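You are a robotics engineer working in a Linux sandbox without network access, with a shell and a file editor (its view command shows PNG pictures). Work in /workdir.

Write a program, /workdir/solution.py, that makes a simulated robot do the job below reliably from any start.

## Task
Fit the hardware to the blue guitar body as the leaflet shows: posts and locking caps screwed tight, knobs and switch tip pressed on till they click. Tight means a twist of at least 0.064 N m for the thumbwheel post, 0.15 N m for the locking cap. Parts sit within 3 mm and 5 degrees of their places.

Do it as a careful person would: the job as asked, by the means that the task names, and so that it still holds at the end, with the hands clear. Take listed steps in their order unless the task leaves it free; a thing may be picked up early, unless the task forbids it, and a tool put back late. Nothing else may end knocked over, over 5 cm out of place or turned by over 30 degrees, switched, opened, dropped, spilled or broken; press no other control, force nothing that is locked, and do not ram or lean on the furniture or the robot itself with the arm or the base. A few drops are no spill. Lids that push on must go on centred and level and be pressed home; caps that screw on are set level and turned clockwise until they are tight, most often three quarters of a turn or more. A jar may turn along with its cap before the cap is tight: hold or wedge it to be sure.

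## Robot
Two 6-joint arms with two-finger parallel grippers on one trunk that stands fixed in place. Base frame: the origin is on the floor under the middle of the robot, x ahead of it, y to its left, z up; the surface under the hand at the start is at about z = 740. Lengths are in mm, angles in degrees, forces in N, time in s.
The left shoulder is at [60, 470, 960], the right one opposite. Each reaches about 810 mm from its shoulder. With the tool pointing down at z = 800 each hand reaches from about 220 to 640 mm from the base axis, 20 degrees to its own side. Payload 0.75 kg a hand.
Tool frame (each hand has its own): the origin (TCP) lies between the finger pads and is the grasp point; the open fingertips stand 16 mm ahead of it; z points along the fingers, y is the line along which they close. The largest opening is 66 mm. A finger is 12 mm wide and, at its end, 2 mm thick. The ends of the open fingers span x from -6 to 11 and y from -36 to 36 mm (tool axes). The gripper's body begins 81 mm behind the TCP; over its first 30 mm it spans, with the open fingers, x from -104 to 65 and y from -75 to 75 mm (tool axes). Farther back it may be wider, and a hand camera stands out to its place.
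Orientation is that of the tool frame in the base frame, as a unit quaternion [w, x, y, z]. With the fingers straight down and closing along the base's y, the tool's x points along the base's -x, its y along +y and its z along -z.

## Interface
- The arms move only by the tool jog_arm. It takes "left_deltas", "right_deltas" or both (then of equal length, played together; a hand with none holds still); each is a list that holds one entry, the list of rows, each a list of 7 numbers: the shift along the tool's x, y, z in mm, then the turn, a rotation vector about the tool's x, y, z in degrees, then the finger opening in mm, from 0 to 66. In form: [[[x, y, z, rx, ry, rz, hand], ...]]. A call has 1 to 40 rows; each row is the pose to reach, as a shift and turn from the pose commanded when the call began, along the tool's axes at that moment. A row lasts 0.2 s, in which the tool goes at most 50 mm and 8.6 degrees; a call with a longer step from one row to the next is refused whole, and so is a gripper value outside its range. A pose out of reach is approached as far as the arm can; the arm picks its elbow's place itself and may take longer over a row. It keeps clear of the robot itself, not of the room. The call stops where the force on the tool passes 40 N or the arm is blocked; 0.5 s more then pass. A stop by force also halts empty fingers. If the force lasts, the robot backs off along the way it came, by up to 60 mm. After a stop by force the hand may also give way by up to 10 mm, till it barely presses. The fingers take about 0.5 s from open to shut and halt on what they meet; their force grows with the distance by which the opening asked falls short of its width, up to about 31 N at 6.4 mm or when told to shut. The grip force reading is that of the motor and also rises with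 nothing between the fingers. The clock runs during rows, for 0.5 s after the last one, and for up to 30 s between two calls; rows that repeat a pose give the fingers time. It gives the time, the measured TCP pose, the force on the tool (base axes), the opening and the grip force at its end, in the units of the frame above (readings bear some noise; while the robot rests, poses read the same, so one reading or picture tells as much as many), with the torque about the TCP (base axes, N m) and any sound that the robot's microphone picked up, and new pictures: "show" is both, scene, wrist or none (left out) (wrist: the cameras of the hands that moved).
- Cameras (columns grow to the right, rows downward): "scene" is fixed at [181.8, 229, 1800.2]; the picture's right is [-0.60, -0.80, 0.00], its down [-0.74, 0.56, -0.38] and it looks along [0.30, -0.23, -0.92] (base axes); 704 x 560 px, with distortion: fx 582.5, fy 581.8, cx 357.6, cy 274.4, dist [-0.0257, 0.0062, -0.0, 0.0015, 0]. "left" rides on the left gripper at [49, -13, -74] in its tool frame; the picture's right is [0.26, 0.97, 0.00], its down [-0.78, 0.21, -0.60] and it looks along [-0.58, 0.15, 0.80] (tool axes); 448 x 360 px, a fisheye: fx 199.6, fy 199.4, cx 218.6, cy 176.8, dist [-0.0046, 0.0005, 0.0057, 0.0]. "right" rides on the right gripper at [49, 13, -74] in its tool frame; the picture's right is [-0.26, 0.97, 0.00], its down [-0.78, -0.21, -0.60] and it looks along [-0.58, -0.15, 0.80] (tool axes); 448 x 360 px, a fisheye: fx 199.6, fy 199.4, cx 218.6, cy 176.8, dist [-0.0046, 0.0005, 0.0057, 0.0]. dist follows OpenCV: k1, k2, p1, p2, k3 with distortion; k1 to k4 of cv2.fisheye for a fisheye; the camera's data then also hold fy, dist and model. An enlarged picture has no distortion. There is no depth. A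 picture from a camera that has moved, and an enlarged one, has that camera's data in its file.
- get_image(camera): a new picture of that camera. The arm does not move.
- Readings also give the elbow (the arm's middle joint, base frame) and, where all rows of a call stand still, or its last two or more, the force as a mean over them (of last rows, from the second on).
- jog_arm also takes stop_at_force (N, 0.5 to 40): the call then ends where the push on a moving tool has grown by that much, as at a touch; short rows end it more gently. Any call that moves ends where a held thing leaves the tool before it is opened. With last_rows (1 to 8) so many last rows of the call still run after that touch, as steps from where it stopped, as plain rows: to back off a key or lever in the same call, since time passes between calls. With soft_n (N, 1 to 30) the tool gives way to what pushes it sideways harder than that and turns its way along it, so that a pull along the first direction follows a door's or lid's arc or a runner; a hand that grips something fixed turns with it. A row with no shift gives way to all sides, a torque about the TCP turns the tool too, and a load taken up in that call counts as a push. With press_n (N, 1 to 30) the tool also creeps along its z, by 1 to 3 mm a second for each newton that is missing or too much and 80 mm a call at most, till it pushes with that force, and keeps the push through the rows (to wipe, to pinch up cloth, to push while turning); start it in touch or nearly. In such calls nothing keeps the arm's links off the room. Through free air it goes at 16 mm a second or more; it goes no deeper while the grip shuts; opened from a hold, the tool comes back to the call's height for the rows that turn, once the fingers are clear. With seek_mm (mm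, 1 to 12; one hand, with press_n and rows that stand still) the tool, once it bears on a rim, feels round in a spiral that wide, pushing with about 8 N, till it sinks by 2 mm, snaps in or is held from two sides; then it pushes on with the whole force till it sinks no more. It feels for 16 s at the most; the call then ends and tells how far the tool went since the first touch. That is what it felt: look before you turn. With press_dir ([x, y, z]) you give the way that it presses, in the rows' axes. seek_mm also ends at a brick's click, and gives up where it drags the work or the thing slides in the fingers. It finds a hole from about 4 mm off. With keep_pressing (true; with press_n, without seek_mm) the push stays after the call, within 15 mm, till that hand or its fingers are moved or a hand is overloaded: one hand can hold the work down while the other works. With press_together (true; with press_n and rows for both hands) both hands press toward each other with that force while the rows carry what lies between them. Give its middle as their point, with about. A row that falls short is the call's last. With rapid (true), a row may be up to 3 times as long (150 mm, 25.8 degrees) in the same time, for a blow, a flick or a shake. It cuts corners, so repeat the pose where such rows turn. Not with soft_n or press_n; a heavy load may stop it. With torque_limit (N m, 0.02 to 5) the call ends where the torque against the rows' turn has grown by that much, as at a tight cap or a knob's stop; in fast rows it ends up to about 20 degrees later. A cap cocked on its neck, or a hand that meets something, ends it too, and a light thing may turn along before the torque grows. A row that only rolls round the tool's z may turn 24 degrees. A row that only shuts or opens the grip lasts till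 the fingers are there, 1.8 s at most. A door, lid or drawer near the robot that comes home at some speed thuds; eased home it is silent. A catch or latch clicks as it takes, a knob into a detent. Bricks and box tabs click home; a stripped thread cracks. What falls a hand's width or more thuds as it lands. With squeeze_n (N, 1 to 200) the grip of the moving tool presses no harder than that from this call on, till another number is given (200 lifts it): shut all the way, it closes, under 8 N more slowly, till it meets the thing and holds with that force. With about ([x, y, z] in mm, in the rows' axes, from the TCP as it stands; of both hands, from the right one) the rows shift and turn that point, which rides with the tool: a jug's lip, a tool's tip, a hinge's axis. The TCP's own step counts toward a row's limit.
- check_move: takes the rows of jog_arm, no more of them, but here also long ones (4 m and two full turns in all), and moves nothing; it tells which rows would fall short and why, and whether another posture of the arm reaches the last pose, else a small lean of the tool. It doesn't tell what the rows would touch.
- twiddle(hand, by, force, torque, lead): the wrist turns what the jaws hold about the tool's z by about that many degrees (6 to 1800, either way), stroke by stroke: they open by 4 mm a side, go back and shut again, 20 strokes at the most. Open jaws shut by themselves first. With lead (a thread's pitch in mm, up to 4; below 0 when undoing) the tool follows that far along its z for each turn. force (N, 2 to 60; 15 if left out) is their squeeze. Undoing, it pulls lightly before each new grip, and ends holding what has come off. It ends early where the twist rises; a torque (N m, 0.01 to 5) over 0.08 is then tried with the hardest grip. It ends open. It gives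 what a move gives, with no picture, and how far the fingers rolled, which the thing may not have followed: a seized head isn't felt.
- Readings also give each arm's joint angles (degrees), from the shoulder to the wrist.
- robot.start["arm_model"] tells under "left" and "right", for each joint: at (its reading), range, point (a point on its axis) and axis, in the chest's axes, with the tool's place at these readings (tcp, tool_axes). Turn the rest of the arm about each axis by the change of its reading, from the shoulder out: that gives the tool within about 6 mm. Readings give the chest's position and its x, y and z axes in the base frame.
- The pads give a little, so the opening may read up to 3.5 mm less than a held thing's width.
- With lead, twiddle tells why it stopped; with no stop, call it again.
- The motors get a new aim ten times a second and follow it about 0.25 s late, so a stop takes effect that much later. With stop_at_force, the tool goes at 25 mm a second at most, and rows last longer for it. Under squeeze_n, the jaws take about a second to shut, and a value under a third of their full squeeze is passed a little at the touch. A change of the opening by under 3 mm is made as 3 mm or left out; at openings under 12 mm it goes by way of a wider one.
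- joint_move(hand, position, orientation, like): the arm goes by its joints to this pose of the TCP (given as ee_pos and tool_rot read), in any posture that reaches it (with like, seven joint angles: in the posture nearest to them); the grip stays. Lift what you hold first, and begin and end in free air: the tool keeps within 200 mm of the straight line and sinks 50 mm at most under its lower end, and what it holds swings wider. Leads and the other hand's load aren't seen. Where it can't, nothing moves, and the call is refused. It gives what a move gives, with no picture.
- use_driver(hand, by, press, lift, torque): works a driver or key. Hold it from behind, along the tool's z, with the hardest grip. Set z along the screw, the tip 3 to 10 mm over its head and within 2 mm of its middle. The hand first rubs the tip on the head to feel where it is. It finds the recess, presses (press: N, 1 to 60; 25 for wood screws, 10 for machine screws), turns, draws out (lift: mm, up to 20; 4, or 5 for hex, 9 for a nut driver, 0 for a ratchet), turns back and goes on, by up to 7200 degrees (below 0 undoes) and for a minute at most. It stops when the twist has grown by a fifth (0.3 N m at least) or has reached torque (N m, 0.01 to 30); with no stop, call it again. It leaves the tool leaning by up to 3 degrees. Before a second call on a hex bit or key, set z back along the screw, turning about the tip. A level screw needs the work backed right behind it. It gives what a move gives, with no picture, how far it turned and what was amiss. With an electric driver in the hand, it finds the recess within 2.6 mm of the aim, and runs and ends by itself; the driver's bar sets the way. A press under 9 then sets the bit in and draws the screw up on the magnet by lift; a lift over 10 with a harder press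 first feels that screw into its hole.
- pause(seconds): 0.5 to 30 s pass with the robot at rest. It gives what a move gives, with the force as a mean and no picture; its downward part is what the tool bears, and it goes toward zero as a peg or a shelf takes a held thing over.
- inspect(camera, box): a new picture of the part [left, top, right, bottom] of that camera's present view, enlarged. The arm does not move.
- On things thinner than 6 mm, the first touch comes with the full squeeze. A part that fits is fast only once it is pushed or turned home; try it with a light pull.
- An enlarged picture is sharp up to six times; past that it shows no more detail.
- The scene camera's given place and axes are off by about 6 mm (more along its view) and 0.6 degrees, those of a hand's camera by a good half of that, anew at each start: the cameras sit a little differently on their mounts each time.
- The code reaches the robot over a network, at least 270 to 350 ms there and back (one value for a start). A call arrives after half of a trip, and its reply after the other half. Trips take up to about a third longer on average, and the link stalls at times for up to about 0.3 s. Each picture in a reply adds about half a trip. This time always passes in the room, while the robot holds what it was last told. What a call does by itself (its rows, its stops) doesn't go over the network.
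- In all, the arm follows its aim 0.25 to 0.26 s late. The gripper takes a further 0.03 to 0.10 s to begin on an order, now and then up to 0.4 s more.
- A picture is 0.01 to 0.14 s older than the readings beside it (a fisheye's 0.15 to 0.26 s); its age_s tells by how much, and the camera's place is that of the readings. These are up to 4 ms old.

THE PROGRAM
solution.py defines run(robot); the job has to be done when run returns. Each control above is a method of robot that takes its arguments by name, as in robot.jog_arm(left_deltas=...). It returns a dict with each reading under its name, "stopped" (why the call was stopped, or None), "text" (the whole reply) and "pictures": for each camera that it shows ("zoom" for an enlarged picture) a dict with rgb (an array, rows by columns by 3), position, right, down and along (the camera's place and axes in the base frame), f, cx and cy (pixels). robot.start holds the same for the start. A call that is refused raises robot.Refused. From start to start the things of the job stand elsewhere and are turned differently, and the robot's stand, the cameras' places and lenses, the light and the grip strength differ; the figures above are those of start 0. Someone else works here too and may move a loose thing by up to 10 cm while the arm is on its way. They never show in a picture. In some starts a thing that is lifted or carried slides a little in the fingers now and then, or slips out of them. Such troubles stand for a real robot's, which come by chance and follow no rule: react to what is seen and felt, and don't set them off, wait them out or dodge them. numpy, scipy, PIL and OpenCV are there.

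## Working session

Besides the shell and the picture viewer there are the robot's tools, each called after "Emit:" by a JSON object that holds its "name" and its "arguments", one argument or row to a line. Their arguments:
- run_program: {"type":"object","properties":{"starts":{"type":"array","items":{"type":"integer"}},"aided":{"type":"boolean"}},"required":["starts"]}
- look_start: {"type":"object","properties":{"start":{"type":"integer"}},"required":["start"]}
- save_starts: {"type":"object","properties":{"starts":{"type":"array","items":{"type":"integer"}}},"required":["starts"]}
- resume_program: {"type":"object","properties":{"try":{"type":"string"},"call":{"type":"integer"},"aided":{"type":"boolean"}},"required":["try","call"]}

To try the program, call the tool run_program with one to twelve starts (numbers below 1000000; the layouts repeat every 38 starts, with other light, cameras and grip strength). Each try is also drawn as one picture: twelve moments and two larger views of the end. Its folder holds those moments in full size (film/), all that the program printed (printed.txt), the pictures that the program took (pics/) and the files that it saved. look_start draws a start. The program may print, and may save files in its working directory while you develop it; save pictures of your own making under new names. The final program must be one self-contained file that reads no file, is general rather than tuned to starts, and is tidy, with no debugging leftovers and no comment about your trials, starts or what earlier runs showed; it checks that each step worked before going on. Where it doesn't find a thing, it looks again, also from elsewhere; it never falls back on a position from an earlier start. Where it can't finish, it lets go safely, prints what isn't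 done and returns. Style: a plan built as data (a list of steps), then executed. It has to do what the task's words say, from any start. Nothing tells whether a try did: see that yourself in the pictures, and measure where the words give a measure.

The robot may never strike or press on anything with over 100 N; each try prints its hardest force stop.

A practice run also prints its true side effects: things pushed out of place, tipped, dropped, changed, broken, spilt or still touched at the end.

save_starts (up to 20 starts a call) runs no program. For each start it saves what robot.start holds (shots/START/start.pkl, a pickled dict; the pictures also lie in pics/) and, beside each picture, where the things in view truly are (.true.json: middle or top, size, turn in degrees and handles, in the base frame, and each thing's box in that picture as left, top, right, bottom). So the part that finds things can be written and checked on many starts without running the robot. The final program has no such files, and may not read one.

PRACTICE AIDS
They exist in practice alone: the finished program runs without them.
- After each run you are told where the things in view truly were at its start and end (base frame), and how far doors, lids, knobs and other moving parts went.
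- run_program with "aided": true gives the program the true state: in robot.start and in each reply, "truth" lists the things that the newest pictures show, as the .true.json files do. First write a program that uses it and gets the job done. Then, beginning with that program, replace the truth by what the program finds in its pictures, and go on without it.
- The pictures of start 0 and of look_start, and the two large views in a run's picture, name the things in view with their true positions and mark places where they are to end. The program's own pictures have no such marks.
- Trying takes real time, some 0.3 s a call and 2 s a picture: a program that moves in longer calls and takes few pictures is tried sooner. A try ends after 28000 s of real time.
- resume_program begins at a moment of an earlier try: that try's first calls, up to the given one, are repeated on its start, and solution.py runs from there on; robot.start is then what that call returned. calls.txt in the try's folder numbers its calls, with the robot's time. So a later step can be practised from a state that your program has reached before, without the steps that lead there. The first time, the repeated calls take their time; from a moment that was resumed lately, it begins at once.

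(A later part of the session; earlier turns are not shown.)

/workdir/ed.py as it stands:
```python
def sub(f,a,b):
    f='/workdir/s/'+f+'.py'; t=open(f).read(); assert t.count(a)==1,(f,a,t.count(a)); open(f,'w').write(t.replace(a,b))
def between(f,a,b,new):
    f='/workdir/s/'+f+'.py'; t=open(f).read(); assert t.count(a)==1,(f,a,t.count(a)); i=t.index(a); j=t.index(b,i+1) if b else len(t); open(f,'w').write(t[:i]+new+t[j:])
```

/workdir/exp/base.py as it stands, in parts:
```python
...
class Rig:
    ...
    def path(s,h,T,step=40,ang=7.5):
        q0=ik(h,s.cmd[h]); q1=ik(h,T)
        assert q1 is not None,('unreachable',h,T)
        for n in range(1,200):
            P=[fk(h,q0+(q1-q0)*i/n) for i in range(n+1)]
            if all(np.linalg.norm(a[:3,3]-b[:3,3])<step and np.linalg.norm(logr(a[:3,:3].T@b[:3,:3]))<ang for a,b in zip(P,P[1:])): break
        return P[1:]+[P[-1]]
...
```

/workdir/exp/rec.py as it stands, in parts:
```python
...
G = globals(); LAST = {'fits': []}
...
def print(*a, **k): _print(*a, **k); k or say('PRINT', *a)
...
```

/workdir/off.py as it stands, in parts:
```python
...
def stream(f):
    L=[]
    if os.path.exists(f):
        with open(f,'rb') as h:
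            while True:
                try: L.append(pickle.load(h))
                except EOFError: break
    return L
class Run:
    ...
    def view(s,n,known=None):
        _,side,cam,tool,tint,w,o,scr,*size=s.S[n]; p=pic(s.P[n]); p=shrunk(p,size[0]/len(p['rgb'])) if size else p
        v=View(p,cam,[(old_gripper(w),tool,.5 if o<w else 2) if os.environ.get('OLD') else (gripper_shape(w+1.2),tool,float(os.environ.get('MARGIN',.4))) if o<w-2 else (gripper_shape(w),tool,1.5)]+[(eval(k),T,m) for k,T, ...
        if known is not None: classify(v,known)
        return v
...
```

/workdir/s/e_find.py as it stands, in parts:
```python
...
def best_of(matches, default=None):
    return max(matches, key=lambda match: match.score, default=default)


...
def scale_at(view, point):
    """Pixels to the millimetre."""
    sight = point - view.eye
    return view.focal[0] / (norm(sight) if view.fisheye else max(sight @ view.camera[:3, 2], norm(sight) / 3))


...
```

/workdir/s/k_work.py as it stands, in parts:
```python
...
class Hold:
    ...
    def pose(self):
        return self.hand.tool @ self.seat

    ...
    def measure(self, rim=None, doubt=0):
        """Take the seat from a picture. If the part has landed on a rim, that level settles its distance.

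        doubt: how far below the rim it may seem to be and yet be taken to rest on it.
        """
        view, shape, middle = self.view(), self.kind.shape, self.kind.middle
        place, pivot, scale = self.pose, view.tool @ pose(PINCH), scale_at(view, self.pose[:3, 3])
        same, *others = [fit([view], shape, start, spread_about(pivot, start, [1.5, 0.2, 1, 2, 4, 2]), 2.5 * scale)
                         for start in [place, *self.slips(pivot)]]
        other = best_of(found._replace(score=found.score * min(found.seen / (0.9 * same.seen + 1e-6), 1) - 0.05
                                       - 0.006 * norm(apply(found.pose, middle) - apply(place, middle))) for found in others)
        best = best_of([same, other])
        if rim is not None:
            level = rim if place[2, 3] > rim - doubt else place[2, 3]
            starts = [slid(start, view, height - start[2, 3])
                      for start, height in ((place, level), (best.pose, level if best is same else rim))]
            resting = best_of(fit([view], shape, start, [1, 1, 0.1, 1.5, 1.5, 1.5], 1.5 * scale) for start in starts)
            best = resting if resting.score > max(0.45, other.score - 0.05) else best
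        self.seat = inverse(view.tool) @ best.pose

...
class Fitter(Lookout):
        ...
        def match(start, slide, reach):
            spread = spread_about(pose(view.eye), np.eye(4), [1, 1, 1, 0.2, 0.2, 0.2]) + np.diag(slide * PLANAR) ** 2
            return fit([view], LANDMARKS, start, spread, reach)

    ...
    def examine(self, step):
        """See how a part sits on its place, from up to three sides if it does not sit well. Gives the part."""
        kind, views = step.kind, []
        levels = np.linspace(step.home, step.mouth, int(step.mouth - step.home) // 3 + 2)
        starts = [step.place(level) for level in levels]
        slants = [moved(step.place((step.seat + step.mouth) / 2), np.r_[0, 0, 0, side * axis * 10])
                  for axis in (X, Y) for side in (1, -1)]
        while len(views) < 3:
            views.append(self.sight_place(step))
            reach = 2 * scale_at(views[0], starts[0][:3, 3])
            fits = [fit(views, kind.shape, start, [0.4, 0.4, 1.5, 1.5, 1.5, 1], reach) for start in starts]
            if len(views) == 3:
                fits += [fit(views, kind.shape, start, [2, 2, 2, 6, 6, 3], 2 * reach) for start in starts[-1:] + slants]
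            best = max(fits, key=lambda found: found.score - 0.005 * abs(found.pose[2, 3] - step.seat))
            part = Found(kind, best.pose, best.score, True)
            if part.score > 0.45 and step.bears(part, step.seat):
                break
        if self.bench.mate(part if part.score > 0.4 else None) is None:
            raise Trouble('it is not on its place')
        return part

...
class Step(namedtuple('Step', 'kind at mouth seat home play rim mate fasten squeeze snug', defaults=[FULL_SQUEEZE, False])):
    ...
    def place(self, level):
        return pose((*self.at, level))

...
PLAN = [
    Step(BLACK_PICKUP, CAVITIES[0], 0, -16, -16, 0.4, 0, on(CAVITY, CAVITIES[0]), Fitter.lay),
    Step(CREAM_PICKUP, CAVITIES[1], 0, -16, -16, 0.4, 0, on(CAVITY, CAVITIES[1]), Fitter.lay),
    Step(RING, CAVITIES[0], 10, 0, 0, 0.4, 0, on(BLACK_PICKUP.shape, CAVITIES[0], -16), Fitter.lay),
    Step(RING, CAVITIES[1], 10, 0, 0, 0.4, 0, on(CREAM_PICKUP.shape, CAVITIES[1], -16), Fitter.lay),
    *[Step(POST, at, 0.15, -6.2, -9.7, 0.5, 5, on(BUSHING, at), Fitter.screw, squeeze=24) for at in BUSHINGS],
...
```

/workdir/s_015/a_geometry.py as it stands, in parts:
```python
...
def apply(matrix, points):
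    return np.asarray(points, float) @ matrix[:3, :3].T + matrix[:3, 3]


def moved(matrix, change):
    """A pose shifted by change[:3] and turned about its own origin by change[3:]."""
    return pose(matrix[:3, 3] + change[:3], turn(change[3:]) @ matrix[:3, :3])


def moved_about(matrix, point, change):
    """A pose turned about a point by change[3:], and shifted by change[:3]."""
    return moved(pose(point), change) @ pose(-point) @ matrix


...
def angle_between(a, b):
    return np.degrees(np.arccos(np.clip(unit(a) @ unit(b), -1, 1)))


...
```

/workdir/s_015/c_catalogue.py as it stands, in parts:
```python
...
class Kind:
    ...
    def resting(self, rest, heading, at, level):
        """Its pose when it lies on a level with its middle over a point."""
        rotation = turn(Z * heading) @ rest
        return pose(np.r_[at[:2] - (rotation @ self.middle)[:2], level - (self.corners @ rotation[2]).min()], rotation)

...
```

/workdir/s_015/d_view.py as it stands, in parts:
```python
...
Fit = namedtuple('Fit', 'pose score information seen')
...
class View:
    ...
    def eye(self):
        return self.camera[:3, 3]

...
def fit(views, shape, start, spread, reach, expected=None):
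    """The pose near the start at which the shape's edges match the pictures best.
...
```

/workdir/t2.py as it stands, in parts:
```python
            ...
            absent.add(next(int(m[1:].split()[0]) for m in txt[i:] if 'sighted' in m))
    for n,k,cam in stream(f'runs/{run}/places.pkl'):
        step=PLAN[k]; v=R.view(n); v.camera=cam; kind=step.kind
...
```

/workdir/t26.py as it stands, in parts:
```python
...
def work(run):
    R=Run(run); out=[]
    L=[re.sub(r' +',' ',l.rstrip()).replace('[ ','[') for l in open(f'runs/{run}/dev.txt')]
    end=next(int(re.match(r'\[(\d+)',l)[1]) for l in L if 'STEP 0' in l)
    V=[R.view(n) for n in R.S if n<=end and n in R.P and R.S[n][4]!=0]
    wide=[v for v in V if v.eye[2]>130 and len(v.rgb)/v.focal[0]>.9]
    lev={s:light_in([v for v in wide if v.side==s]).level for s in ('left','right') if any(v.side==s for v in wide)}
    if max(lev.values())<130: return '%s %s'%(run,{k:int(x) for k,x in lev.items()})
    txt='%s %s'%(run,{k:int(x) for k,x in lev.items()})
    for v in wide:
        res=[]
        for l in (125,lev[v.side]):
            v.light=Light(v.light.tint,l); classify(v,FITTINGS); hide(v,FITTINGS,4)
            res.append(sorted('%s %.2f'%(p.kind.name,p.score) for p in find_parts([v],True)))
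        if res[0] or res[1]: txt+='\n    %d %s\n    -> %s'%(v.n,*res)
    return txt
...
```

```bash
cd /workdir && cat > e4.py <<'EOF'
from ed import *
sub('k_work',"            best = resting if resting.score > max(0.45, other.score - 0.05) else best\n",
"""            near = abs(resting.pose[2, 3] - best.pose[2, 3]) < 3
            best = resting if resting.score > 0.45 and (near or resting.score > other.score - 0.05) else best
""")
EOF
python3 e4.py; cat > t28.py <<'EOF'
from off import *
import re, multiprocessing as mp
def work(run):
    if not os.path.exists(f'runs/{run}/places.pkl'): return []
    R=Run(run); PL=stream(f'runs/{run}/places.pkl'); out=[]
    L=[re.sub(r' +',' ',l.rstrip()).replace('[ ','[') for l in open(f'runs/{run}/dev.txt')]
    three=[]; cur=[]
    for l in L:
        n=int(m[1]) if (m:=re.match(r'\[(\d+)',l)) else 0
        if 'sighted' in l:
            cur.append(n)
            if len(cur)==3: three.append(cur); cur=[]
        elif ' body ' not in l: cur=[]
    P={p[0]:p for p in PL}
    for ns in three:
        if not all(n in P and n in R.P for n in ns): continue
        step=PLAN[P[ns[0]][1]]; kind=step.kind; views=[]
        for n in ns: v=R.view(n); v.camera=P[n][2]; views.append(v)
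        old=max([Fit(*r[5]) for r in R.F if r[0]==ns[2] and r[2].endswith('.shape')],key=lambda f:f.score)
        reach=2*scale_at(views[0],step.place(step.home)[:3,3]); t=time.process_time()
        top=step.place((step.seat+step.mouth)/2 if not kind.round else step.mouth-2)
        starts=[top@moved_about(np.eye(4),kind.middle/2,np.r_[0,0,0,side*axis*a]) for a in (30,55,85) for axis in (X,Y) for side in (1,-1)]
        res=[fit(views,kind.shape,s,[2,2,2,8,8,4],2*reach) for s in starts]; b=best_of(res)
        nxt=[l for l in L if l.startswith('[%d '%ns[2]) and ('examine' in l or 'PRINT' in l)]
        out.append('%s %s %s old %.2f t%.0f | new %.2f seen %.0f t%.0f %s (%.1fs) %s'%(run,ns[2],kind.name,old.score,angle_between(old.pose[:3,2],Z),b.score,b.seen,angle_between(b.pose[:3,2],Z),(apply(b.pose,kind.middle)-step.place(0)[:3,3]).round(1),time.process_time()-t,nxt[0][-28:] if nxt else ''))
    return out
with mp.Pool(2) as P: print('\n'.join(sum(P.map(work,[d[5:] for d in sorted(glob.glob('runs/01[2345]_start*'))]),[])))
EOF
timeout 570 python3 t28.py | cut -c1-170
```

```text
013_start10 118 cream pickup old 0.17 t1 | new 0.22 seen 1243 t92 [-0.4 -6.7  0.8] (0.6s) 
013_start11 321 thumbwheel post old 0.30 t0 | new 0.16 seen 983 t24 [-0.1  0.9  5.6] (1.0s)  on its place; looking again
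013_start12 431 thumbwheel post old 0.22 t1 | new 0.15 seen 1066 t27 [-3.3  0.7 10. ] (1.1s) 
013_start12 957 locking cap old 0.45 t1 | new 0.45 seen 644 t1 [-2.7 -0.8 24.5] (0.5s) .91] sc 0.45 views 3 PERCHED
013_start12 1112 locking cap old 0.49 t1 | new 0.23 seen 662 t72 [-1.  -2.7 23.2] (0.5s)  0.66] sc 0.49 views 3 BEARS
013_start12 1198 locking cap old 0.07 t1 | new 0.11 seen 467 t90 [ 4.4 -2.4 22.9] (0.6s) 
013_start12 1413 knob old 0.10 t3 | new 0.09 seen 930 t78 [-3.9  0.7 16.5] (0.7s)  on its place; looking again
013_start12 1423 knob old 0.18 t2 | new 0.14 seen 717 t86 [-5.7 -3.9 12.2] (0.7s) 
013_start18 123 black pickup old 0.20 t16 | new 0.21 seen 1156 t25 [-5.1 -0.4  1.4] (0.4s)  on its place; looking again
013_start18 133 black pickup old 0.20 t15 | new 0.18 seen 910 t86 [ 3.5  6.5 -0.8] (0.4s) 
013_start18 1094 knob old 0.37 t1 | new 0.20 seen 1004 t7 [-0.5 -1.1 15.6] (0.5s)  on its place; looking again
013_start18 1138 knob old 0.36 t1 | new 0.16 seen 867 t87 [-2.  -0.3 12.6] (0.4s)  on its place; looking again
013_start3 933 tailpiece old 0.29 t8 | new 0.27 seen 369 t90 [ 1.7 -0.2 18.6] (0.3s)  on its place; looking again
013_start4 895 locking cap old 0.39 t1 | new 0.20 seen 513 t61 [-0.8  2.1 22.4] (0.6s)  on its place; looking again
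013_start7 341 thumbwheel post old 0.10 t13 | new 0.14 seen 1025 t83 [-7.4  2.1  5.3] (1.1s) 
013_start7 1797 tailpiece old 0.26 t23 | new 0.25 seen 452 t71 [ 0.2 -4.3 17.9] (0.2s) 
014_start13 1070 saddle old 0.59 t33 | new 0.60 seen 283 t33 [-1.2  1.3 23.3] (0.4s) .96] sc 0.59 views 3 PERCHED
014_start4 506 bridge old 0.30 t7 | new 0.39 seen 744 t91 [ 0.6  2.2 14.6] (0.4s)  on its place; looking again
014_start4 516 bridge old 0.33 t3 | new 0.61 seen 562 t90 [ 1.1  2.3 14.5] (0.4s) 
014_start9 874 saddle old 0.29 t6 | new 0.38 seen 116 t90 [ 4.6  0.3 19.1] (0.4s)  on its place; looking again
014_start9 884 saddle old 0.31 t30 | new 0.32 seen 196 t41 [-0.5 -1.2 18.9] (0.4s) 
015_start22 126 cream pickup old 0.11 t17 | new 0.15 seen 1204 t58 [-0.9  6.1  1. ] (0.4s) 
015_start24 782 saddle old 0.20 t2 | new 0.62 seen 287 t50 [-2.7  0.2 21.6] (0.4s)  on its place; looking again
015_start24 792 saddle old 0.24 t19 | new 0.65 seen 290 t50 [-2.7  0.4 21.6] (0.4s) 
015_start24 1361 locking cap old 0.12 t4 | new 0.14 seen 534 t91 [-2.9 -1.3 26.7] (0.7s) 
015_start30 981 knob old 0.43 t0 | new 0.22 seen 764 t89 [-3.5  0.3 13.4] (0.9s)  1.08] sc 0.43 views 3 BEARS
```

```bash
cd /workdir && cat > e5.py <<'EOF'
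from ed import *
between('k_work',"        slants = [moved(step.place(","        while len(views) < 3:",'''        slants = [step.place((step.seat + step.mouth) / 2) @ moved_about(np.eye(4), kind.middle / 2, np.r_[0, 0, 0, angle * axis])
                  for axis in (X, -X, Y, -Y) for angle in (10, 30, 55, 85)]
''')
sub('k_work',"start, [2, 2, 2, 6, 6, 3], 2 * reach)","start, [2, 2, 2, 7, 7, 3.5], 2 * reach)")
EOF
python3 e5.py; awk '/STEP 15/{f=1} /STEP 16/{f=0} f' runs/015_start24/dev.txt | sed 's/  */ /g; s/\[ /[/g' | grep -v -e settle -e lowered -e ' mate ' | cut -c1-150 | head -130
```

```text
[1187 2830] STEP 15 locking cap at (-43, 92) known ckkktt
[1187 2830] plan locking cap [-52.4 -372.6 -38.1] t0 h-1 sc0.80 w 20.0 right final lean -45 -45 tips [-2.47 0. 5.6 ] open 31.0
[1190 2839] again locking cap [-51.4 -372.6 -38. ] t0 h2 sc0.69 [0.99 -0.01 0.05]
[1195 2848] measure [0.75 -0.56 -0.64 2.46 0.66 1.87] sc 0.68 last 0.36 y 0.25 w 18.6
[1197 2853] measure [-0.17 0.01 0.01 0.54 -0.11 -0.66] sc 0.70 last 0.32 y 0.25 w 18.6
[1198 2853] body [0.62 -2.29 -0.93 0.13 0.04 -0.14] sc 0.89 seen 119
[1205 2867] sink 10.9 [-35.51 86.31 26. ] -> [-34.74 85.59 21.76] F [1.7, -0.3, 0.4]
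[1206 2867] measure 21.7 [0.25 0.04 -0.41 0.07 0.14 0.17] sc 0.68 last 0.67 y 0.31 w 18.6
[1212 2877] sink 6.5 [-42.18 90.24 23.72] -> [-41.82 89.91 21.06] F [-3.6, -4.2, 0.5]
[1213 2879] sinks False [1.66 1.07 -0.5 0.2 0.29 0.38]
[1214 2879] measure 21.2 [0.14 0.21 -0.64 -0.27 -1.04 -0.78] sc 0.67 last 0.67 y 0.45 w 18.6
[1220 2890] sink 8.9 [-39.64 89.55 26.1 ] -> [-41.15 89.57 21.4 ] F [-1.4, 0.1, -0.3]
[1221 2890] measure 21.7 [0.13 0.19 -0.81 0.46 0.71 -1.32] sc 0.68 last 0.67 y 0.58 w 18.6
[1225 2897] sink 7.9 [-42.25 90.3 25.1 ] -> [-41.59 89.44 20.24] F [-1.9, -1.9, -0.5]
[1226 2899] sinks False [1.32 0.3 -1.61 0.5 -0.23 0.47]
[1227 2899] measure 20.1 [-0.06 0.18 -0.7 -0.19 -1.64 -0.74] sc 0.67 last 0.67 y 0.69 w 18.6
[1232 2907] sink 8.1 [-41.86 90.05 25.25] -> [-41.65 88.99 20.54] F [-2.2, -1.8, -1.2]
[1233 2909] sinks False [0.8 -0.46 -1.16 -1.15 1.12 0.2 ]
[1234 2909] measure 20.5 [0.43 0.11 -0.5 0.07 1.54 -0.4 ] sc 0.68 last 0.66 y 0.77 w 18.6
[1238 2916] sink 7.5 [-41.86 90.34 24.71] -> [-41.62 90.48 24.08] F [-3.0, -2.7, 2.2]
[1239 2918] sink 7.9 [-41.62 90.48 24.08] -> [-40.66 90.65 23.79] F [-2.0, -2.9, 2.5]
[1240 2918] measure 21.7 [-1.18 0.08 0.73 -2.2 -3.89 -0.06] sc 0.55 last 0.61 y 0.69 w 18.6
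[1244 2925] sink 8.8 [-42.28 90.08 25.93] -> [-41.84 88.69 20.11] F [0.7, 0.4, -1.5]
[1245 2927] sinks False [0.97 -0.49 -1.7 -0.38 -0.09 -0.08]
[1246 2927] measure 20.0 [0.41 0.16 -0.46 -0.14 -0.47 -0.61] sc 0.65 last 0.65 y 0.79 w 18.6
[1250 2934] sink 8.5 [-42.75 90.82 25.68] -> [-42.74 90.82 23.94] F [-0.3, 0.7, -0.4]
[1251 2936] sink 7.8 [-42.74 90.82 23.94] -> [-42.81 91.92 24.72] F [0.4, 0.9, -0.2]
[1252 2936] measure 21.7 [-0.83 -0.6 2.18 1.21 1.52 0.65] sc 0.63 last 0.66 y 0.33 w 18.6
[1258 2946] sink 9.2 [-41.53 90.41 26.33] -> [-42.04 89.57 20.2 ] F [0.5, 0.3, -0.5]
[1259 2948] sinks False [1.36 1.15 -0.82 0.79 -0.35 0.14]
[1260 2948] measure 20.8 [-0.16 0.55 -1.15 -2.1 -3.63 -0.95] sc 0.60 last 0.57 y 0.66 w 18.6
[1266 2959] sink 8.7 [-42.88 90.82 25.85] -> [-42.32 92.09 23.37] F [2.0, 1.5, -0.1]
[1267 2961] sink 7.2 [-42.32 92.09 23.37] -> [-42.91 93.09 22.47] F [-4.2, -3.4, 1.3]
[1268 2961] measure 21.7 [0.23 -0.47 0.99 1.99 3.48 0.77] sc 0.66 last 0.67 y 0.39 w 18.6
[1274 2971] sink 9.1 [-43.44 89.94 26.27] -> [-44.37 89.92 21.78] F [0.7, 1.6, -0.8]
[1275 2971] measure 21.7 [0.29 0.04 -0.56 0.21 0.1 0.16] sc 0.68 last 0.67 y 0.46 w 18.6
[1279 2978] sink 8.1 [-44.06 88.68 25.26] -> [-44.17 88.57 22.24] F [-1.6, -1.1, 0.2]
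[1280 2980] sink 6.1 [-44.17 88.57 22.24] -> [-43.52 89.66 22.93] F [2.8, 2.7, 0.0]
[1281 2980] measure 21.7 [-0.4 -0.03 0.57 -0.19 -0.44 -0.38] sc 0.67 last 0.67 y 0.39 w 18.6
[1285 2986] sink 8.2 [-43.9 89.07 25.3 ] -> [-44.91 88.98 21.63] F [-0.2, -0.7, -1.5]
[1286 2986] measure 21.7 [0.16 -0.05 -0.12 0.23 0.4 0.31] sc 0.67 last 0.67 y 0.38 w 18.6
[1290 2993] sink 8.9 [-43.25 89.37 26.08] -> [-43.89 89.25 21.91] F [-0.8, 0.2, -0.2]
[1291 2993] measure 21.7 [0.29 0.09 -0.55 -0.24 0.03 0.22] sc 0.68 last 0.67 y 0.47 w 18.6
[1297 3003] sink 7.6 [-44.45 89.33 24.71] -> [-44.65 89.57 22.28] F [0.9, 2.4, -0.1]
[1298 3005] sink 6.1 [-44.65 89.57 22.28] -> [-43.97 90.66 22.27] F [1.7, 3.7, 1.5]
[1299 3005] measure 21.7 [0.06 -0.05 -0.01 0.32 0.24 0.12] sc 0.66 last 0.66 y 0.45 w 18.6
[1305 3015] sink 9.0 [-42.55 89.47 26.17] -> [-42.46 88.75 19.77] F [0.8, 0.8, 1.0]
[1306 3017] sinks True [1.62 1.78 -2.13 0.42 0.01 0.39]
[1306 3017] inserted [0.24 -0.11 -2.17 0.4 -0. 0.42] z 19.5
[1309 3026] body [-0.29 -1.54 -0.81 0.13 -0.28 0.15] sc 0.72 seen 340
[1310 3026] sighted right slant 53 bearing -151 dist 132
[1310 3026] examine locking cap at (-43, 92) [-0.15 0.16 20.19 0.05 0.22 0.23] sc 0.56 views 1 BEARS
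[1310 3026] stroke left 180 lean 0 tips [-43. 92. 17.42]
[1313 3037] body [0.41 -0.9 -0.07 0.18 -0.06 0.24] sc 0.90 seen 242
[1320 3056] STOPPED stopped in row 5 (left hand): the torque grew by the amount asked; the commanded pose is now the measured one
[1322 3059] turn 8 STOP wary of 1348 0.08
[1327 3074] STOPPED stopped in row 5 (left hand): the torque grew by the amount asked; the commanded pose is now the measured one
[1329 3077] turn 17 STOP wary of 25 0.08
[1334 3088] STOPPED stopped in row 9 (left hand): the torque grew by the amount asked; the commanded pose is now the measured one
[1338 3094] body [1.04 -0.17 0.27 0.14 -0.04 0.03] sc 0.90 seen 212
[1340 3099] turn 25 wary MISS of 25 0.08
[1341 3099] body [0.78 -0.18 0.13 0.21 -0.04 0.03] sc 0.85 seen 315
[1345 3108] body [0.88 -0.1 0.18 0.17 0.03 -0.01] sc 0.90 seen 219
[1347 3113] turn 25 wary MISS of 25 0.08
[1352 3124] PRINT locking cap at (-43, 92): the fingers keep coming off it; looking again
[1354 3128] body [-0.08 -0.16 -0.38 0.02 -0.22 0.02] sc 0.82 seen 233
[1355 3128] sighted left slant 44 bearing 120 dist 134
[1357 3133] body [0.09 -0.03 -0.3 0.01 -0.06 0.05] sc 0.85 seen 170
[1358 3133] sighted left slant 44 bearing 60 dist 136
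[1360 3138] body [-0.92 -1.1 -0.25 -0.02 0.16 -0.18] sc 0.84 seen 103
[1361 3138] sighted left slant 13 bearing -179 dist 137
[1366 3155] study locking cap [-43. 92. 28.55] 35 -> locking cap [-41.9 70.4 6.3] t1 h179 sc0.56 ['locking cap 0.50>0.56', 'saddle 0.34>0.34', 'switch
[1366 3155] plan locking cap [-41.9 70.4 6.3] t1 h179 sc0.56 w 20.0 left final lean -15 -15 tips [-2.71 0. 2.87] open 31.0
[1369 3170] again locking cap [-42.1 71.4 6.1] t1 h178 sc0.69 [-0.2 0.98 -0.18]
[1375 3180] measure [-0.69 -0.19 0.62 -0.37 -1.33 -0.26] sc 0.61 last 0.29 y 0.27 w 18.6
[1377 3190] measure [0.03 0.07 -0.02 0.01 0.36 -0.73] sc 0.63 last 0.30 y 0.32 w 18.6
[1378 3190] body [-0.73 -0.96 -0.33 0.07 0.06 -0.19] sc 0.89 seen 99
[1381 3196] sink 10.5 [-41.77 84.03 26.28] -> [-42.16 84.59 21.19] F [2.3, -2.0, 3.1]
[1382 3196] measure 22.3 [0.63 -0.21 -1.1 0.35 0.06 -0.04] sc 0.64 last 0.64 y 0.14 w 18.6
[1388 3206] sink 11.0 [-41.6 88.23 28.81] -> [-41.14 87.7 22.71] F [1.8, -2.7, 0.6]
[1389 3206] measure 22.3 [-0.09 -0.03 0.18 0.24 -0.06 -0.15] sc 0.63 last 0.63 y 0.13 w 18.6
[1395 3216] sink 7.7 [-41.56 90.5 25.51] -> [-42.45 90.57 21.61] F [-0.6, 0.9, 0.6]
[1396 3218] sinks False [1.52 -1.15 -0.96 0.72 0.5 0.3 ]
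[1397 3218] measure 21.3 [-0.12 0.02 -0.09 -0.14 -1.03 0.07] sc 0.67 last 0.67 y 0.14 w 18.6
[1403 3228] sink 7.9 [-43.46 89.99 25.68] -> [-43.88 90.97 19.19] F [0.6, -0.2, 0.0]
[1403 3228] sinks True [-0.17 -0.19 -3.09 1.22 0.92 0.62]
[1403 3228] inserted [-0.17 -0.19 -3.09 1.22 0.92 0.62] z 19.2
[1407 3237] body [-0.21 0.45 -0.31 0.02 0.07 -0.13] sc 0.79 seen 171
[1408 3237] sighted left slant 64 bearing 74 dist 135
[1408 3237] examine locking cap at (-43, 92) [-0.07 -0.1 19.32 -0.07 -0.07 0.21] sc 0.67 views 1 BEARS
[1408 3237] stroke left 180 lean 0 tips [-43. 92. 17.42]
[1410 3243] body [1.07 -0.25 -0.16 0.19 0.01 0.01] sc 0.91 seen 216
[1415 3267] turn 180 wary of 1348 0.08
[1418 3287] turn 180 wary of 1169 0.08
[1422 3308] turn 180 wary of 989 0.08
[1423 3308] body [0.77 -0.06 -0.2 0.22 -0.06 0.02] sc 0.84 seen 301
[1426 3329] turn 180 wary of 809 0.08
[1430 3352] turn 180 wary of 629 0.08
[1433 3371] turn 180 wary of 449 0.08
[1436 3389] turn 180 wary of 270 0.08
[1437 3389] body [0.86 0.19 -0.1 0.22 -0.05 -0.04] sc 0.83 seen 295
[1441 3404] turn 85 wary of 90 0.08
[1443 3411] turn 25 wary of 25 0.08
[1445 3417] turn 25 wary of 25 0.08
[1448 3426] turn 25 wary of 25 0.08
[1449 3426] body [0.84 0.03 0.04 0.22 -0.07 -0.04] sc 0.84 seen 313
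[1450 3429] STOPPED stopped in row 7 (left hand): the torque grew by the amount asked; the commanded pose is now the measured one
[1452 3433] turn 24 STOP wary of 25 0.08
[1454 3437] STOPPED stopped in row 4 (left hand): the torque grew by the amount asked; the commanded pose is now the measured one
[1456 3440] turn 5 STOP wary of 25 0.08
[1457 3442] STOPPED stopped in row 4 (left hand): the torque grew by the amount asked; the commanded pose is now the measured one
[1459 3445] turn 5 STOP wary of 25 0.08
[1461 3451] turn 24 of 25 
[1462 3451] body [0.02 0.57 -1.95 0.33 0.08 -0.1 ] sc 0.84 seen 294
[1465 3459] turn 24 of 25 
[1467 3465] turn 25 of 25 
[1469 3469] STOPPED stopped in row 4 (left hand): the torque grew by the amount asked; the commanded pose is now the measured one
[1471 3472] turn 5 STOP wary of 25 0.15
[1471 3472] CHECK True
[1472 3474] twisted True
[1472 3474] DONE 15 643 s
```

```bash
cd /workdir && ls runs/015_start30/; cat runs/015_start30/printed.txt | head; for s in 30 21 26; do echo == $s; awk '/STEP (4|14|15) /{f=1} /STEP (5|16) /{f=0} f' runs/015_start$s/dev.txt | sed 's/  */ /g; s/\[ /[/g' | grep -e turn -e CHECK -e stroke -e STEP | grep -v STOPPED | sed 's/^\[[0-9]* [0-9]*\] //; s/wary//; s/ of [0-9]*//; s/0.08//; s/turn //' | tr '\n' '|' | sed 's/  */ /g; s/STEP/\nSTEP/g'; echo; done
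```

```text
calls.txt
dev.txt
film
film.png
fits.pkl
log.pkl
pics
places.pkl
printed.txt
seen.pkl
solution.py
state_1029_19.pkl
state_120_2.pkl
state_144_3.pkl
state_180_4.pkl
state_317_5.pkl
state_436_6.pkl
state_459_7.pkl
state_486_8.pkl
state_514_9.pkl
state_543_10.pkl
state_582_11.pkl
state_58_0.pkl
state_620_12.pkl
state_647_13.pkl
state_686_14.pkl
state_818_15.pkl
state_83_1.pkl
state_904_16.pkl
state_940_17.pkl
state_989_18.pkl
thumbwheel post at (43, 44): the fingers did not get hold of it; looking again
switch tip at (78, -144): it is not where it was; looking again
== 30

STEP 4 thumbwheel post at (43, 44) known bcckkppsssssstt|stroke left 85 lean 25 tips [44.68 43.85 3.81]|85 |84 |85 |85 |85 |85 |85 |85 |85 |85 |85 |85 |85 |85 |85 |70 |25 |25 |22 STOP |7 STOP |5 STOP |25 |24 |24 |25 0.1|CHECK False|
STEP 14 locking cap at (43, 92) known cckkt|stroke left 135 lean 20 tips [44.18 92.68 19.14]|134 |135 |135 |133 STOP |25 |25 |135 |138 |135 |135 |135 |80 |25 |25 |25 |15 STOP |5 STOP |25 |5 STOP |5 STOP |24 |24 |25 |25 0.15|CHECK False|
STEP 15 locking cap at (-43, 92) known ckkt|stroke left 180 lean 0 tips [-43. 92. 17.42]|180 |180 |180 |180 |180 |180 |180 |90 |25 |25 |25 |25 |16 STOP |5 STOP |5 STOP |24 |24 |25 |24 0.15|CHECK False|
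== 21

STEP 4 thumbwheel post at (43, 44) known bcckkkppsssssstt|stroke left 75 lean 35 tips [45.26 43.6 4.57]|75 |74 |74 |75 |75 |75 |76 |75 |75 |75 |75 |76 |75 |75 |76 |75 |75 |71 |26 |25 |25 |25 |25 |24 |5 STOP |5 STOP |5 STOP |25 |24 |24 |25 0.1|CHECK False|
STEP 14 locking cap at (43, 92) known cckkkt|stroke left 105 lean 30 tips [44.97 92.35 19.93]|105 |105 |105 |105 |105 |105 |105 |105 |105 |105 |105 |105 |85 |26 |25 |25 |21 STOP |5 STOP |5 STOP |24 |25 |24 |5 STOP 0.15|CHECK True|
STEP 15 locking cap at (-43, 92) known ckkkt|stroke left 180 lean 0 tips [-43. 92. 17.42]|180 |180 |180 |180 |180 |180 |180 |85 |25 |25 |25 |25 |11 STOP |5 STOP |5 STOP |24 |24 |24 |5 STOP 0.15|CHECK True|
== 26

STEP 4 thumbwheel post at (43, 44) known bcckkkppsssssstt|stroke left 100 lean 30 tips [44.99 43.83 4.2 ]|100 |100 |101 |101 |101 |101 |101 |100 |100 |100 |101 |100 |100 |40 |25 |25 |25 |25 |24 |25 |5 STOP |24 |5 STOP |5 STOP |5 STOP |25 |24 |24 |24 0.1|CHECK False|
STEP 14 locking cap at (43, 92) known cckkkt|stroke left 135 lean 20 tips [44.29 92.47 19.14]|135 |135 |135 |134 |135 |135 |135 |136 |135 |130 |25 |25 |23 |25 |14 STOP |5 STOP |5 STOP |25 |25 |23 |5 STOP 0.15|CHECK True|
STEP 15 locking cap at (-43, 92) known ckkkt|stroke left 180 lean 0 tips [-43. 92. 17.42]|180 |180 |180 |180 |180 |180 |180 |90 |25 |25 |24 |8 STOP |7 STOP |5 STOP |24 |24 |23 |15 STOP 0.15|CHECK True|
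```

```bash
cd /workdir && cat > t29.py <<'EOF'
from off import *
import re
for run in sorted(glob.glob('runs/01[45]_start*')):
    L=stream(run+'/log.pkl'); D={r[0]:r for r in L}; out=[]
    for l in open(run+'/dev.txt'):
        if 'STEP' in l: k=int(l.split('STEP')[1].split()[0])
        if 'stroke' in l: side=l.split('stroke')[1].split()[0]; ln=l.split('lean')[1].split()[0]
        if 'CHECK' in l:
            n=int(re.match(r'\[(\d+)',l)[1]); G=[r for r in L if n-14<r[0]<=n and r[1]=='jog_arm' and 'squeeze_n' in r[2]]
            free=[r for r in G if 'torque_limit' not in r[2]]
            out.append('%d l%s %s F%.0f w%.1f Tz %s'%(k,ln,l.split()[-1][0],G[-1][3][side+'_finger_force'],G[-1][3][side+'_grip_width'],' '.join('%.2f'%r[3][side+'_ft_torque'][2] for r in free+G[-1:])))
    print(run[5:],' | '.join(out))
EOF
python3 t29.py
```

```text
014_start0 4 l15 T F22 w20.6 Tz 0.06 0.08 0.08 -0.05 | 5 l0 T F22 w20.6 Tz 0.02 0.05 0.08 -0.11 | 14 l0 T F31 w18.6 Tz 0.11 0.08 0.13 -0.14 | 15 l0 T F30 w18.6 Tz 0.18 0.16 0.13 -0.16
014_start1 4 l25 T F20 w20.5 Tz 0.16 0.13 0.08 -0.02 | 5 l0 T F20 w20.7 Tz 0.17 0.10 0.09 -0.13 | 14 l20 T F33 w18.7 Tz 0.11 0.08 -0.11 | 15 l0 T F32 w18.7 Tz 0.22 0.20 0.19 -0.17
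014_start10 4 l35 T F21 w20.4 Tz 0.22 0.05 0.23 -0.07 | 5 l20 T F22 w20.4 Tz 0.24 0.22 0.18 -0.12 | 14 l30 T F21 w18.5 Tz 0.14 0.23 0.02 -0.13 | 15 l0 T F21 w18.8 Tz 0.16 0.14 0.13 -0.08
014_start12 4 l35 T F20 w20.6 Tz 0.04 0.05 0.17 -0.07 | 5 l15 T F19 w20.6 Tz 0.18 0.07 0.15 -0.20 | 14 l30 F F33 w18.6 Tz 0.16 0.08 0.19 0.19 | 15 l0 T F33 w18.7 Tz 0.20 0.13 0.18 -0.14
014_start13 4 l5 T F24 w20.6 Tz 0.07 0.08 -0.12 | 5 l0 T F22 w20.6 Tz 0.06 0.03 0.11 -0.11
014_start14 4 l15 T F22 w20.5 Tz 0.09 0.08 0.14 -0.12 | 5 l0 T F22 w20.5 Tz 0.06 0.08 -0.17 | 14 l0 T F32 w18.7 Tz 0.20 0.15 -0.18 | 15 l0 T F32 w18.7 Tz 0.13 0.14 0.17 -0.16
014_start18 4 l15 T F23 w20.6 Tz 0.09 0.07 0.13 -0.04 | 5 l0 T F24 w20.6 Tz 0.11 0.12 0.14 -0.12 | 14 l0 T F27 w18.7 Tz 0.09 0.07 0.06 -0.04 | 15 l0 T F27 w18.7 Tz 0.07 0.11 0.06 -0.06
014_start4 4 l35 T F22 w20.5 Tz 0.09 0.03 0.11 -0.06 | 5 l20 T F23 w20.5 Tz 0.16 0.03 0.02 -0.09 | 14 l30 F F23 w18.8 Tz 0.16 0.08 0.07 0.08 | 15 l0 T F23 w18.8 Tz 0.10 0.14 -0.12
014_start6 4 l25 T F20 w20.5 Tz 0.17 0.12 -0.13 | 5 l0 T F19 w20.8 Tz 0.11 0.07 0.17 -0.09 | 14 l30 T F33 w18.5 Tz 0.06 0.05 -0.17 | 15 l15 T F32 w18.8 Tz 0.06 0.24 0.15 -0.22
014_start7 4 l25 F F22 w20.5 Tz 0.13 0.12 0.06 0.12 | 5 l0 T F22 w20.5 Tz 0.09 0.09 0.08 -0.09 | 14 l20 T F28 w18.7 Tz 0.02 -0.16 | 15 l0 T F28 w18.7 Tz 0.05 0.11 0.06 -0.14
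014_start8 4 l5 T F22 w20.5 Tz 0.15 0.18 0.14 -0.04 | 5 l0 T F22 w20.5 Tz 0.16 0.12 0.16 -0.06 | 14 l25 T F32 w18.9 Tz 0.03 0.08 -0.14 | 15 l0 T F32 w18.6 Tz 0.09 0.12 0.10 -0.10
014_start9 4 l25 F F20 w20.7 Tz 0.10 0.08 -0.04 0.08 | 5 l0 T F20 w20.7 Tz 0.18 0.10 0.12 -0.10 | 14 l30 T F33 w18.7 Tz 0.03 0.17 0.15 -0.11 | 15 l15 T F33 w18.7 Tz 0.13 0.18 -0.19
015_start20 4 l15 T F20 w20.7 Tz 0.10 0.04 0.07 -0.06 | 5 l0 T F20 w20.7 Tz 0.03 0.06 0.04 -0.09 | 14 l0 T F32 w18.7 Tz 0.13 0.12 0.14 -0.12 | 15 l0 T F33 w18.7 Tz 0.13 0.10 0.07 -0.08
015_start21 4 l35 F F20 w20.6 Tz 0.13 0.14 0.18 0.14 | 5 l20 T F18 w20.4 Tz -0.03 0.06 0.01 -0.04 | 14 l30 T F33 w18.6 Tz 0.05 0.04 0.03 -0.20 | 15 l0 T F33 w18.8 Tz 0.09 0.20 0.09 -0.28
015_start22 4 l30 T F20 w20.7 Tz 0.14 0.09 -0.11 | 5 l0 T F20 w20.7 Tz 0.13 0.16 0.16 -0.14 | 14 l15 T F33 w18.7 Tz 0.23 -0.19 | 15 l0 T F33 w18.7 Tz 0.28 0.29 -0.08
015_start23 4 l5 T F26 w20.4 Tz 0.26 0.21 -0.15 | 5 l0 T F26 w20.4 Tz 0.19 0.21 0.23 -0.13 | 14 l25 T F26 w18.6 Tz 0.14 -0.13 | 15 l0 T F26 w18.6 Tz 0.17 0.15 0.15 -0.13
015_start24 4 l35 F F20 w20.8 Tz 0.05 0.09 0.17 0.08 | 5 l15 T F20 w20.8 Tz 0.05 0.09 0.17 -0.08 | 14 l30 T F33 w18.9 Tz 0.03 0.20 -0.18 | 15 l0 T F34 w18.6 Tz 0.19 0.09 0.09 -0.11
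015_start25 4 l25 T F19 w20.7 Tz 0.07 0.02 -0.02 -0.05 | 5 l0 T F20 w20.7 Tz 0.04 0.08 0.10 -0.13 | 14 l25 T F33 w18.5 Tz 0.15 0.05 0.10 -0.15 | 15 l0 T F32 w18.5 Tz 0.16 0.11 0.10 -0.14
015_start26 4 l30 F F20 w20.6 Tz 0.12 0.06 0.05 0.11 | 5 l0 T F20 w20.6 Tz 0.12 0.07 0.07 -0.13 | 14 l20 T F33 w18.6 Tz 0.13 0.20 -0.20 | 15 l0 T F33 w18.6 Tz 0.23 0.19 0.21 -0.16
015_start27 4 l0 T F20 w20.7 Tz 0.13 0.11 0.09 -0.11 | 5 l0 T F20 w20.7 Tz 0.17 0.19 0.20 -0.10 | 14 l15 T F33 w18.7 Tz 0.19 0.17 0.16 -0.19 | 15 l0 T F33 w18.6 Tz 0.12 0.11 0.10 -0.21
015_start28 4 l30 T F19 w20.7 Tz 0.13 0.08 0.07 -0.12 | 5 l0 T F20 w20.5 Tz 0.13 0.16 0.10 -0.08 | 14 l20 T F32 w18.7 Tz 0.20 0.09 -0.15 | 15 l0 T F33 w18.7 Tz 0.16 0.18 0.20 -0.17
015_start29 4 l15 T F20 w20.6 Tz 0.02 0.14 -0.01 -0.06 | 5 l0 T F20 w20.6 Tz 0.05 0.01 0.02 -0.10 | 14 l0 T F34 w18.7 Tz 0.12 0.11 0.10 -0.13 | 15 l0 T F33 w18.7 Tz 0.13 0.14 0.20 -0.14
015_start30 4 l25 F F24 w20.4 Tz 0.07 0.10 0.04 0.08 | 5 l0 T F24 w20.6 Tz 0.04 0.05 0.03 -0.14 | 14 l20 F F24 w18.8 Tz 0.11 0.08 0.09 0.05 | 15 l0 F F24 w18.8 Tz 0.10 0.12 0.10 0.08
015_start31 4 l25 T F24 w20.5 Tz 0.14 0.18 0.08 -0.13 | 5 l0 T F24 w20.6 Tz 0.08 0.09 0.11 -0.14 | 14 l20 T F24 w18.8 Tz 0.14 0.18 0.05 -0.13 | 15 l0 T F24 w18.7 Tz 0.12 0.20 0.21 -0.04
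```

```bash
cd /workdir && ls runs | tr '\n' ' '; echo; for r in runs/01[2345]_start*; do echo -n "${r#runs/}:$(grep -c DONE $r/dev.txt) "; done; echo; grep -h -A12 "STEP 1 " runs/015_start26/dev.txt | head -1; awk '/STEP 1 /{f=1} /STEP 2 /{f=0} f' runs/015_start26/dev.txt | sed 's/  */ /g; s/\[ /[/g' | grep -v -e settle -e lowered -e ' mate ' | cut -c1-170 | head -50
```

```text
002_start0 003_start0 004_start0 004_start1 004_start2 005_start0 005_start1 006_start0 006_start2 007_start0 007_start1 007_start10 007_start11 007_start12 007_start15 007_start18 007_start19 007_start2 007_start4 007_start6 007_start8 008_start0 008_start14 009_start0 009_start1 009_start10 009_start11 009_start12 009_start16 009_start18 009_start2 009_start4 009_start5 009_start6 009_start7 010_start0 010_start5 010_start7 011_start0 011_start1 011_start10 011_start12 011_start16 011_start18 011_start2 011_start4 011_start5 011_start6 011_start7 011_start8 012_start0 012_start1 012_start11 012_start12 012_start13 012_start14 012_start15 012_start17 012_start19 012_start3 012_start8 012_start9 013_start10 013_start11 013_start12 013_start16 013_start18 013_start2 013_start3 013_start4 013_start5 013_start6 013_start7 013_start8 014_start0 014_start1 014_start10 014_start12 014_start13 014_start14 014_start18 014_start4 014_start6 014_start7 014_start8 014_start9 015_start20 015_start21 015_start22 015_start23 015_start24 015_start25 015_start26 015_start27 015_start28 015_start29 015_start30 015_start31 
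012_start0:0 012_start1:0 012_start11:0 012_start12:0 012_start13:0 012_start14:0 012_start15:0 012_start17:0 012_start19:0 012_start3:0 012_start8:0 012_start9:0 013_start10:11 013_start11:20 013_start12:8 013_start16:20 013_start18:7 013_start2:20 013_start3:20 013_start4:13 013_start5:20 013_start6:11 013_start7:5 013_start8:12 014_start0:20 014_start1:13 014_start10:20 014_start12:13 014_start13:11 014_start14:20 014_start18:20 014_start4:20 014_start6:20 014_start7:20 014_start8:20 014_start9:20 015_start20:20 015_start21:20 015_start22:20 015_start23:20 015_start24:18 015_start25:20 015_start26:20 015_start27:18 015_start28:20 015_start29:20 015_start30:20 015_start31:20 
[96 218] STEP 1 cream pickup at (0, -88) known bckkkppprrsssssstt
[96 218] STEP 1 cream pickup at (0, -88) known bckkkppprrsssssstt
[96 218] plan cream pickup [134.3 303.5 -30.6] t1 h81 sc0.62 w 38.0 left via cream pickup [-138. -54. -31.] t0 h90 sc0.62 lean -16 -15 tips [1.54 0. 18.03] open 49.0
[98 227] again cream pickup [133.3 303.1 -30.3] t0 h81 sc0.71 [-0.99 -0.38 0.33]
[108 244] measure [0.22 -0.67 0.01 -0.5 0.07 -0.14] sc 0.74 last 0.74 y -0.28 w 37.4
[111 253] sink 5.1 [-138.87 -54.33 -41.26] -> [-138.95 -53.65 -45. ] F [0.3, -0.3, 1.4]
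[113 256] again cream pickup [-138.9 -53.8 -30.5] t1 h90 sc0.51 [-0.07 -0.07 1.48]
[113 256] plan cream pickup [-138.9 -53.8 -30.5] t1 h90 sc0.51 w 38.0 right final lean 1 0 tips [0. 0. 18.5] open 49.0
[116 266] PRINT cream pickup at (0, -88): it is not where it was; looking again
[118 270] found cream pickup [-139. -53.3 -31. ] t0 h90 sc0.64
[119 270] again cream pickup [-138.9 -53. -30.6] t1 h89 sc0.63 [0.12 0.27 0.33]
[123 283] study cream pickup [-138.9 -53.03 -30.64] 22 -> cream pickup [-138.9 -53.3 -29.5] t1 h-90 sc0.55 ['cream pickup 0.47>0.55', None, None]
[123 283] hunted cream pickup 1
[123 283] plan cream pickup [-138.9 -53.3 -29.5] t1 h-90 sc0.55 w 38.0 right final lean -1 0 tips [0. 0. 18.5] open 49.0
[125 292] PRINT cream pickup at (0, -88): it is not where it was; looking again
[127 296] found cream pickup [-141.3 -51.2 -30.9] t1 h89 sc0.55
[128 296] again cream pickup [-141.1 -51.9 -30.5] t1 h90 sc0.54 [0.14 -0.68 0.4 ]
[131 304] study cream pickup [-141.13 -51.86 -30.53] 22 -> None 
[133 311] found cream pickup [-137.9 -54.4 -30.7] t0 h89 sc0.57
[134 311] again cream pickup [-138.1 -54.7 -30.9] t1 h90 sc0.56 [-0.13 -0.36 -0.23]
[140 330] study cream pickup [-138.05 -54.71 -30.92] 22 -> None ['cream pickup 0.47>0.25', None, None]
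[140 330] hunted cream pickup 1
[140 330] plan cream pickup [-138.1 -54.7 -30.9] t1 h90 sc0.56 w 38.0 right final lean 1 0 tips [0. 0. 18.5] open 49.0
[143 345] PRINT cream pickup at (0, -88): it is not where it was; looking again
[145 352] found cream pickup [-136.3 -55.8 -30.8] t1 h89 sc0.50
[146 352] again cream pickup [-135.8 -56. -30.6] t1 h89 sc0.53 [0.53 -0.18 0.16]
[148 359] study cream pickup [-135.77 -55.96 -30.64] 22 -> None 
[150 363] found cream pickup [-136.7 -53. -31. ] t1 h89 sc0.49
[151 363] again cream pickup [-137. -53. -30.7] t1 h90 sc0.52 [-0.28 -0.01 0.34]
[152 363] found locking cap [-183.7 -191.8 -42.8] t89 h179 sc0.67
[157 380] study cream pickup [-136.96 -52.97 -30.68] 22 -> cream pickup [-139.3 -54.5 -29.8] t2 h-91 sc0.59 ['cream pickup 0.56>0.59', None, 'pickup ring 0.33>0.08']
[157 380] hunted cream pickup 1
[157 380] plan cream pickup [-139.3 -54.5 -29.8] t2 h-91 sc0.59 w 38.0 right final lean -2 0 tips [0. 0. 18.5] open 49.0
[159 392] again cream pickup [-138.9 -53.3 -30.2] t2 h-90 sc0.41 [0.46 1.14 -0.44]
[165 402] measure [0.53 -0.37 -0.12 0.41 1.02 -0.08] sc 0.51 last 0.51 y 0.22 w 37.4
[167 408] measure [-0.14 -0.05 0.16 0.16 0.02 0.09] sc 0.46 last 0.23 y 0.20 w 37.4
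[168 408] body [0.25 0.09 0.23 0.07 -0.14 0.07] sc 0.78 seen 215
[174 418] sink 6.8 [1.09 -87.52 2.57] -> [-0.56 -88.63 -1.55] F [0.6, 1.2, -0.8]
[178 426] sinks True [-0.97 -0.81 -14.59 -0.08 0.05 -0.03]
[178 426] inserted [-0.97 -0.81 -14.59 -0.08 0.05 -0.03] z -14.3
[181 431] body [-0.12 -0.65 -0.28 -0.05 0.11 -0.1 ] sc 0.81 seen 263
[182 431] sighted right slant 42 bearing 180 dist 154
[182 431] examine cream pickup at (0, -88) [0.03 -0.63 -15.43 -0.01 -0.56 -0.05] sc 0.71 views 1 BEARS
[182 431] DONE 1 213 s
```

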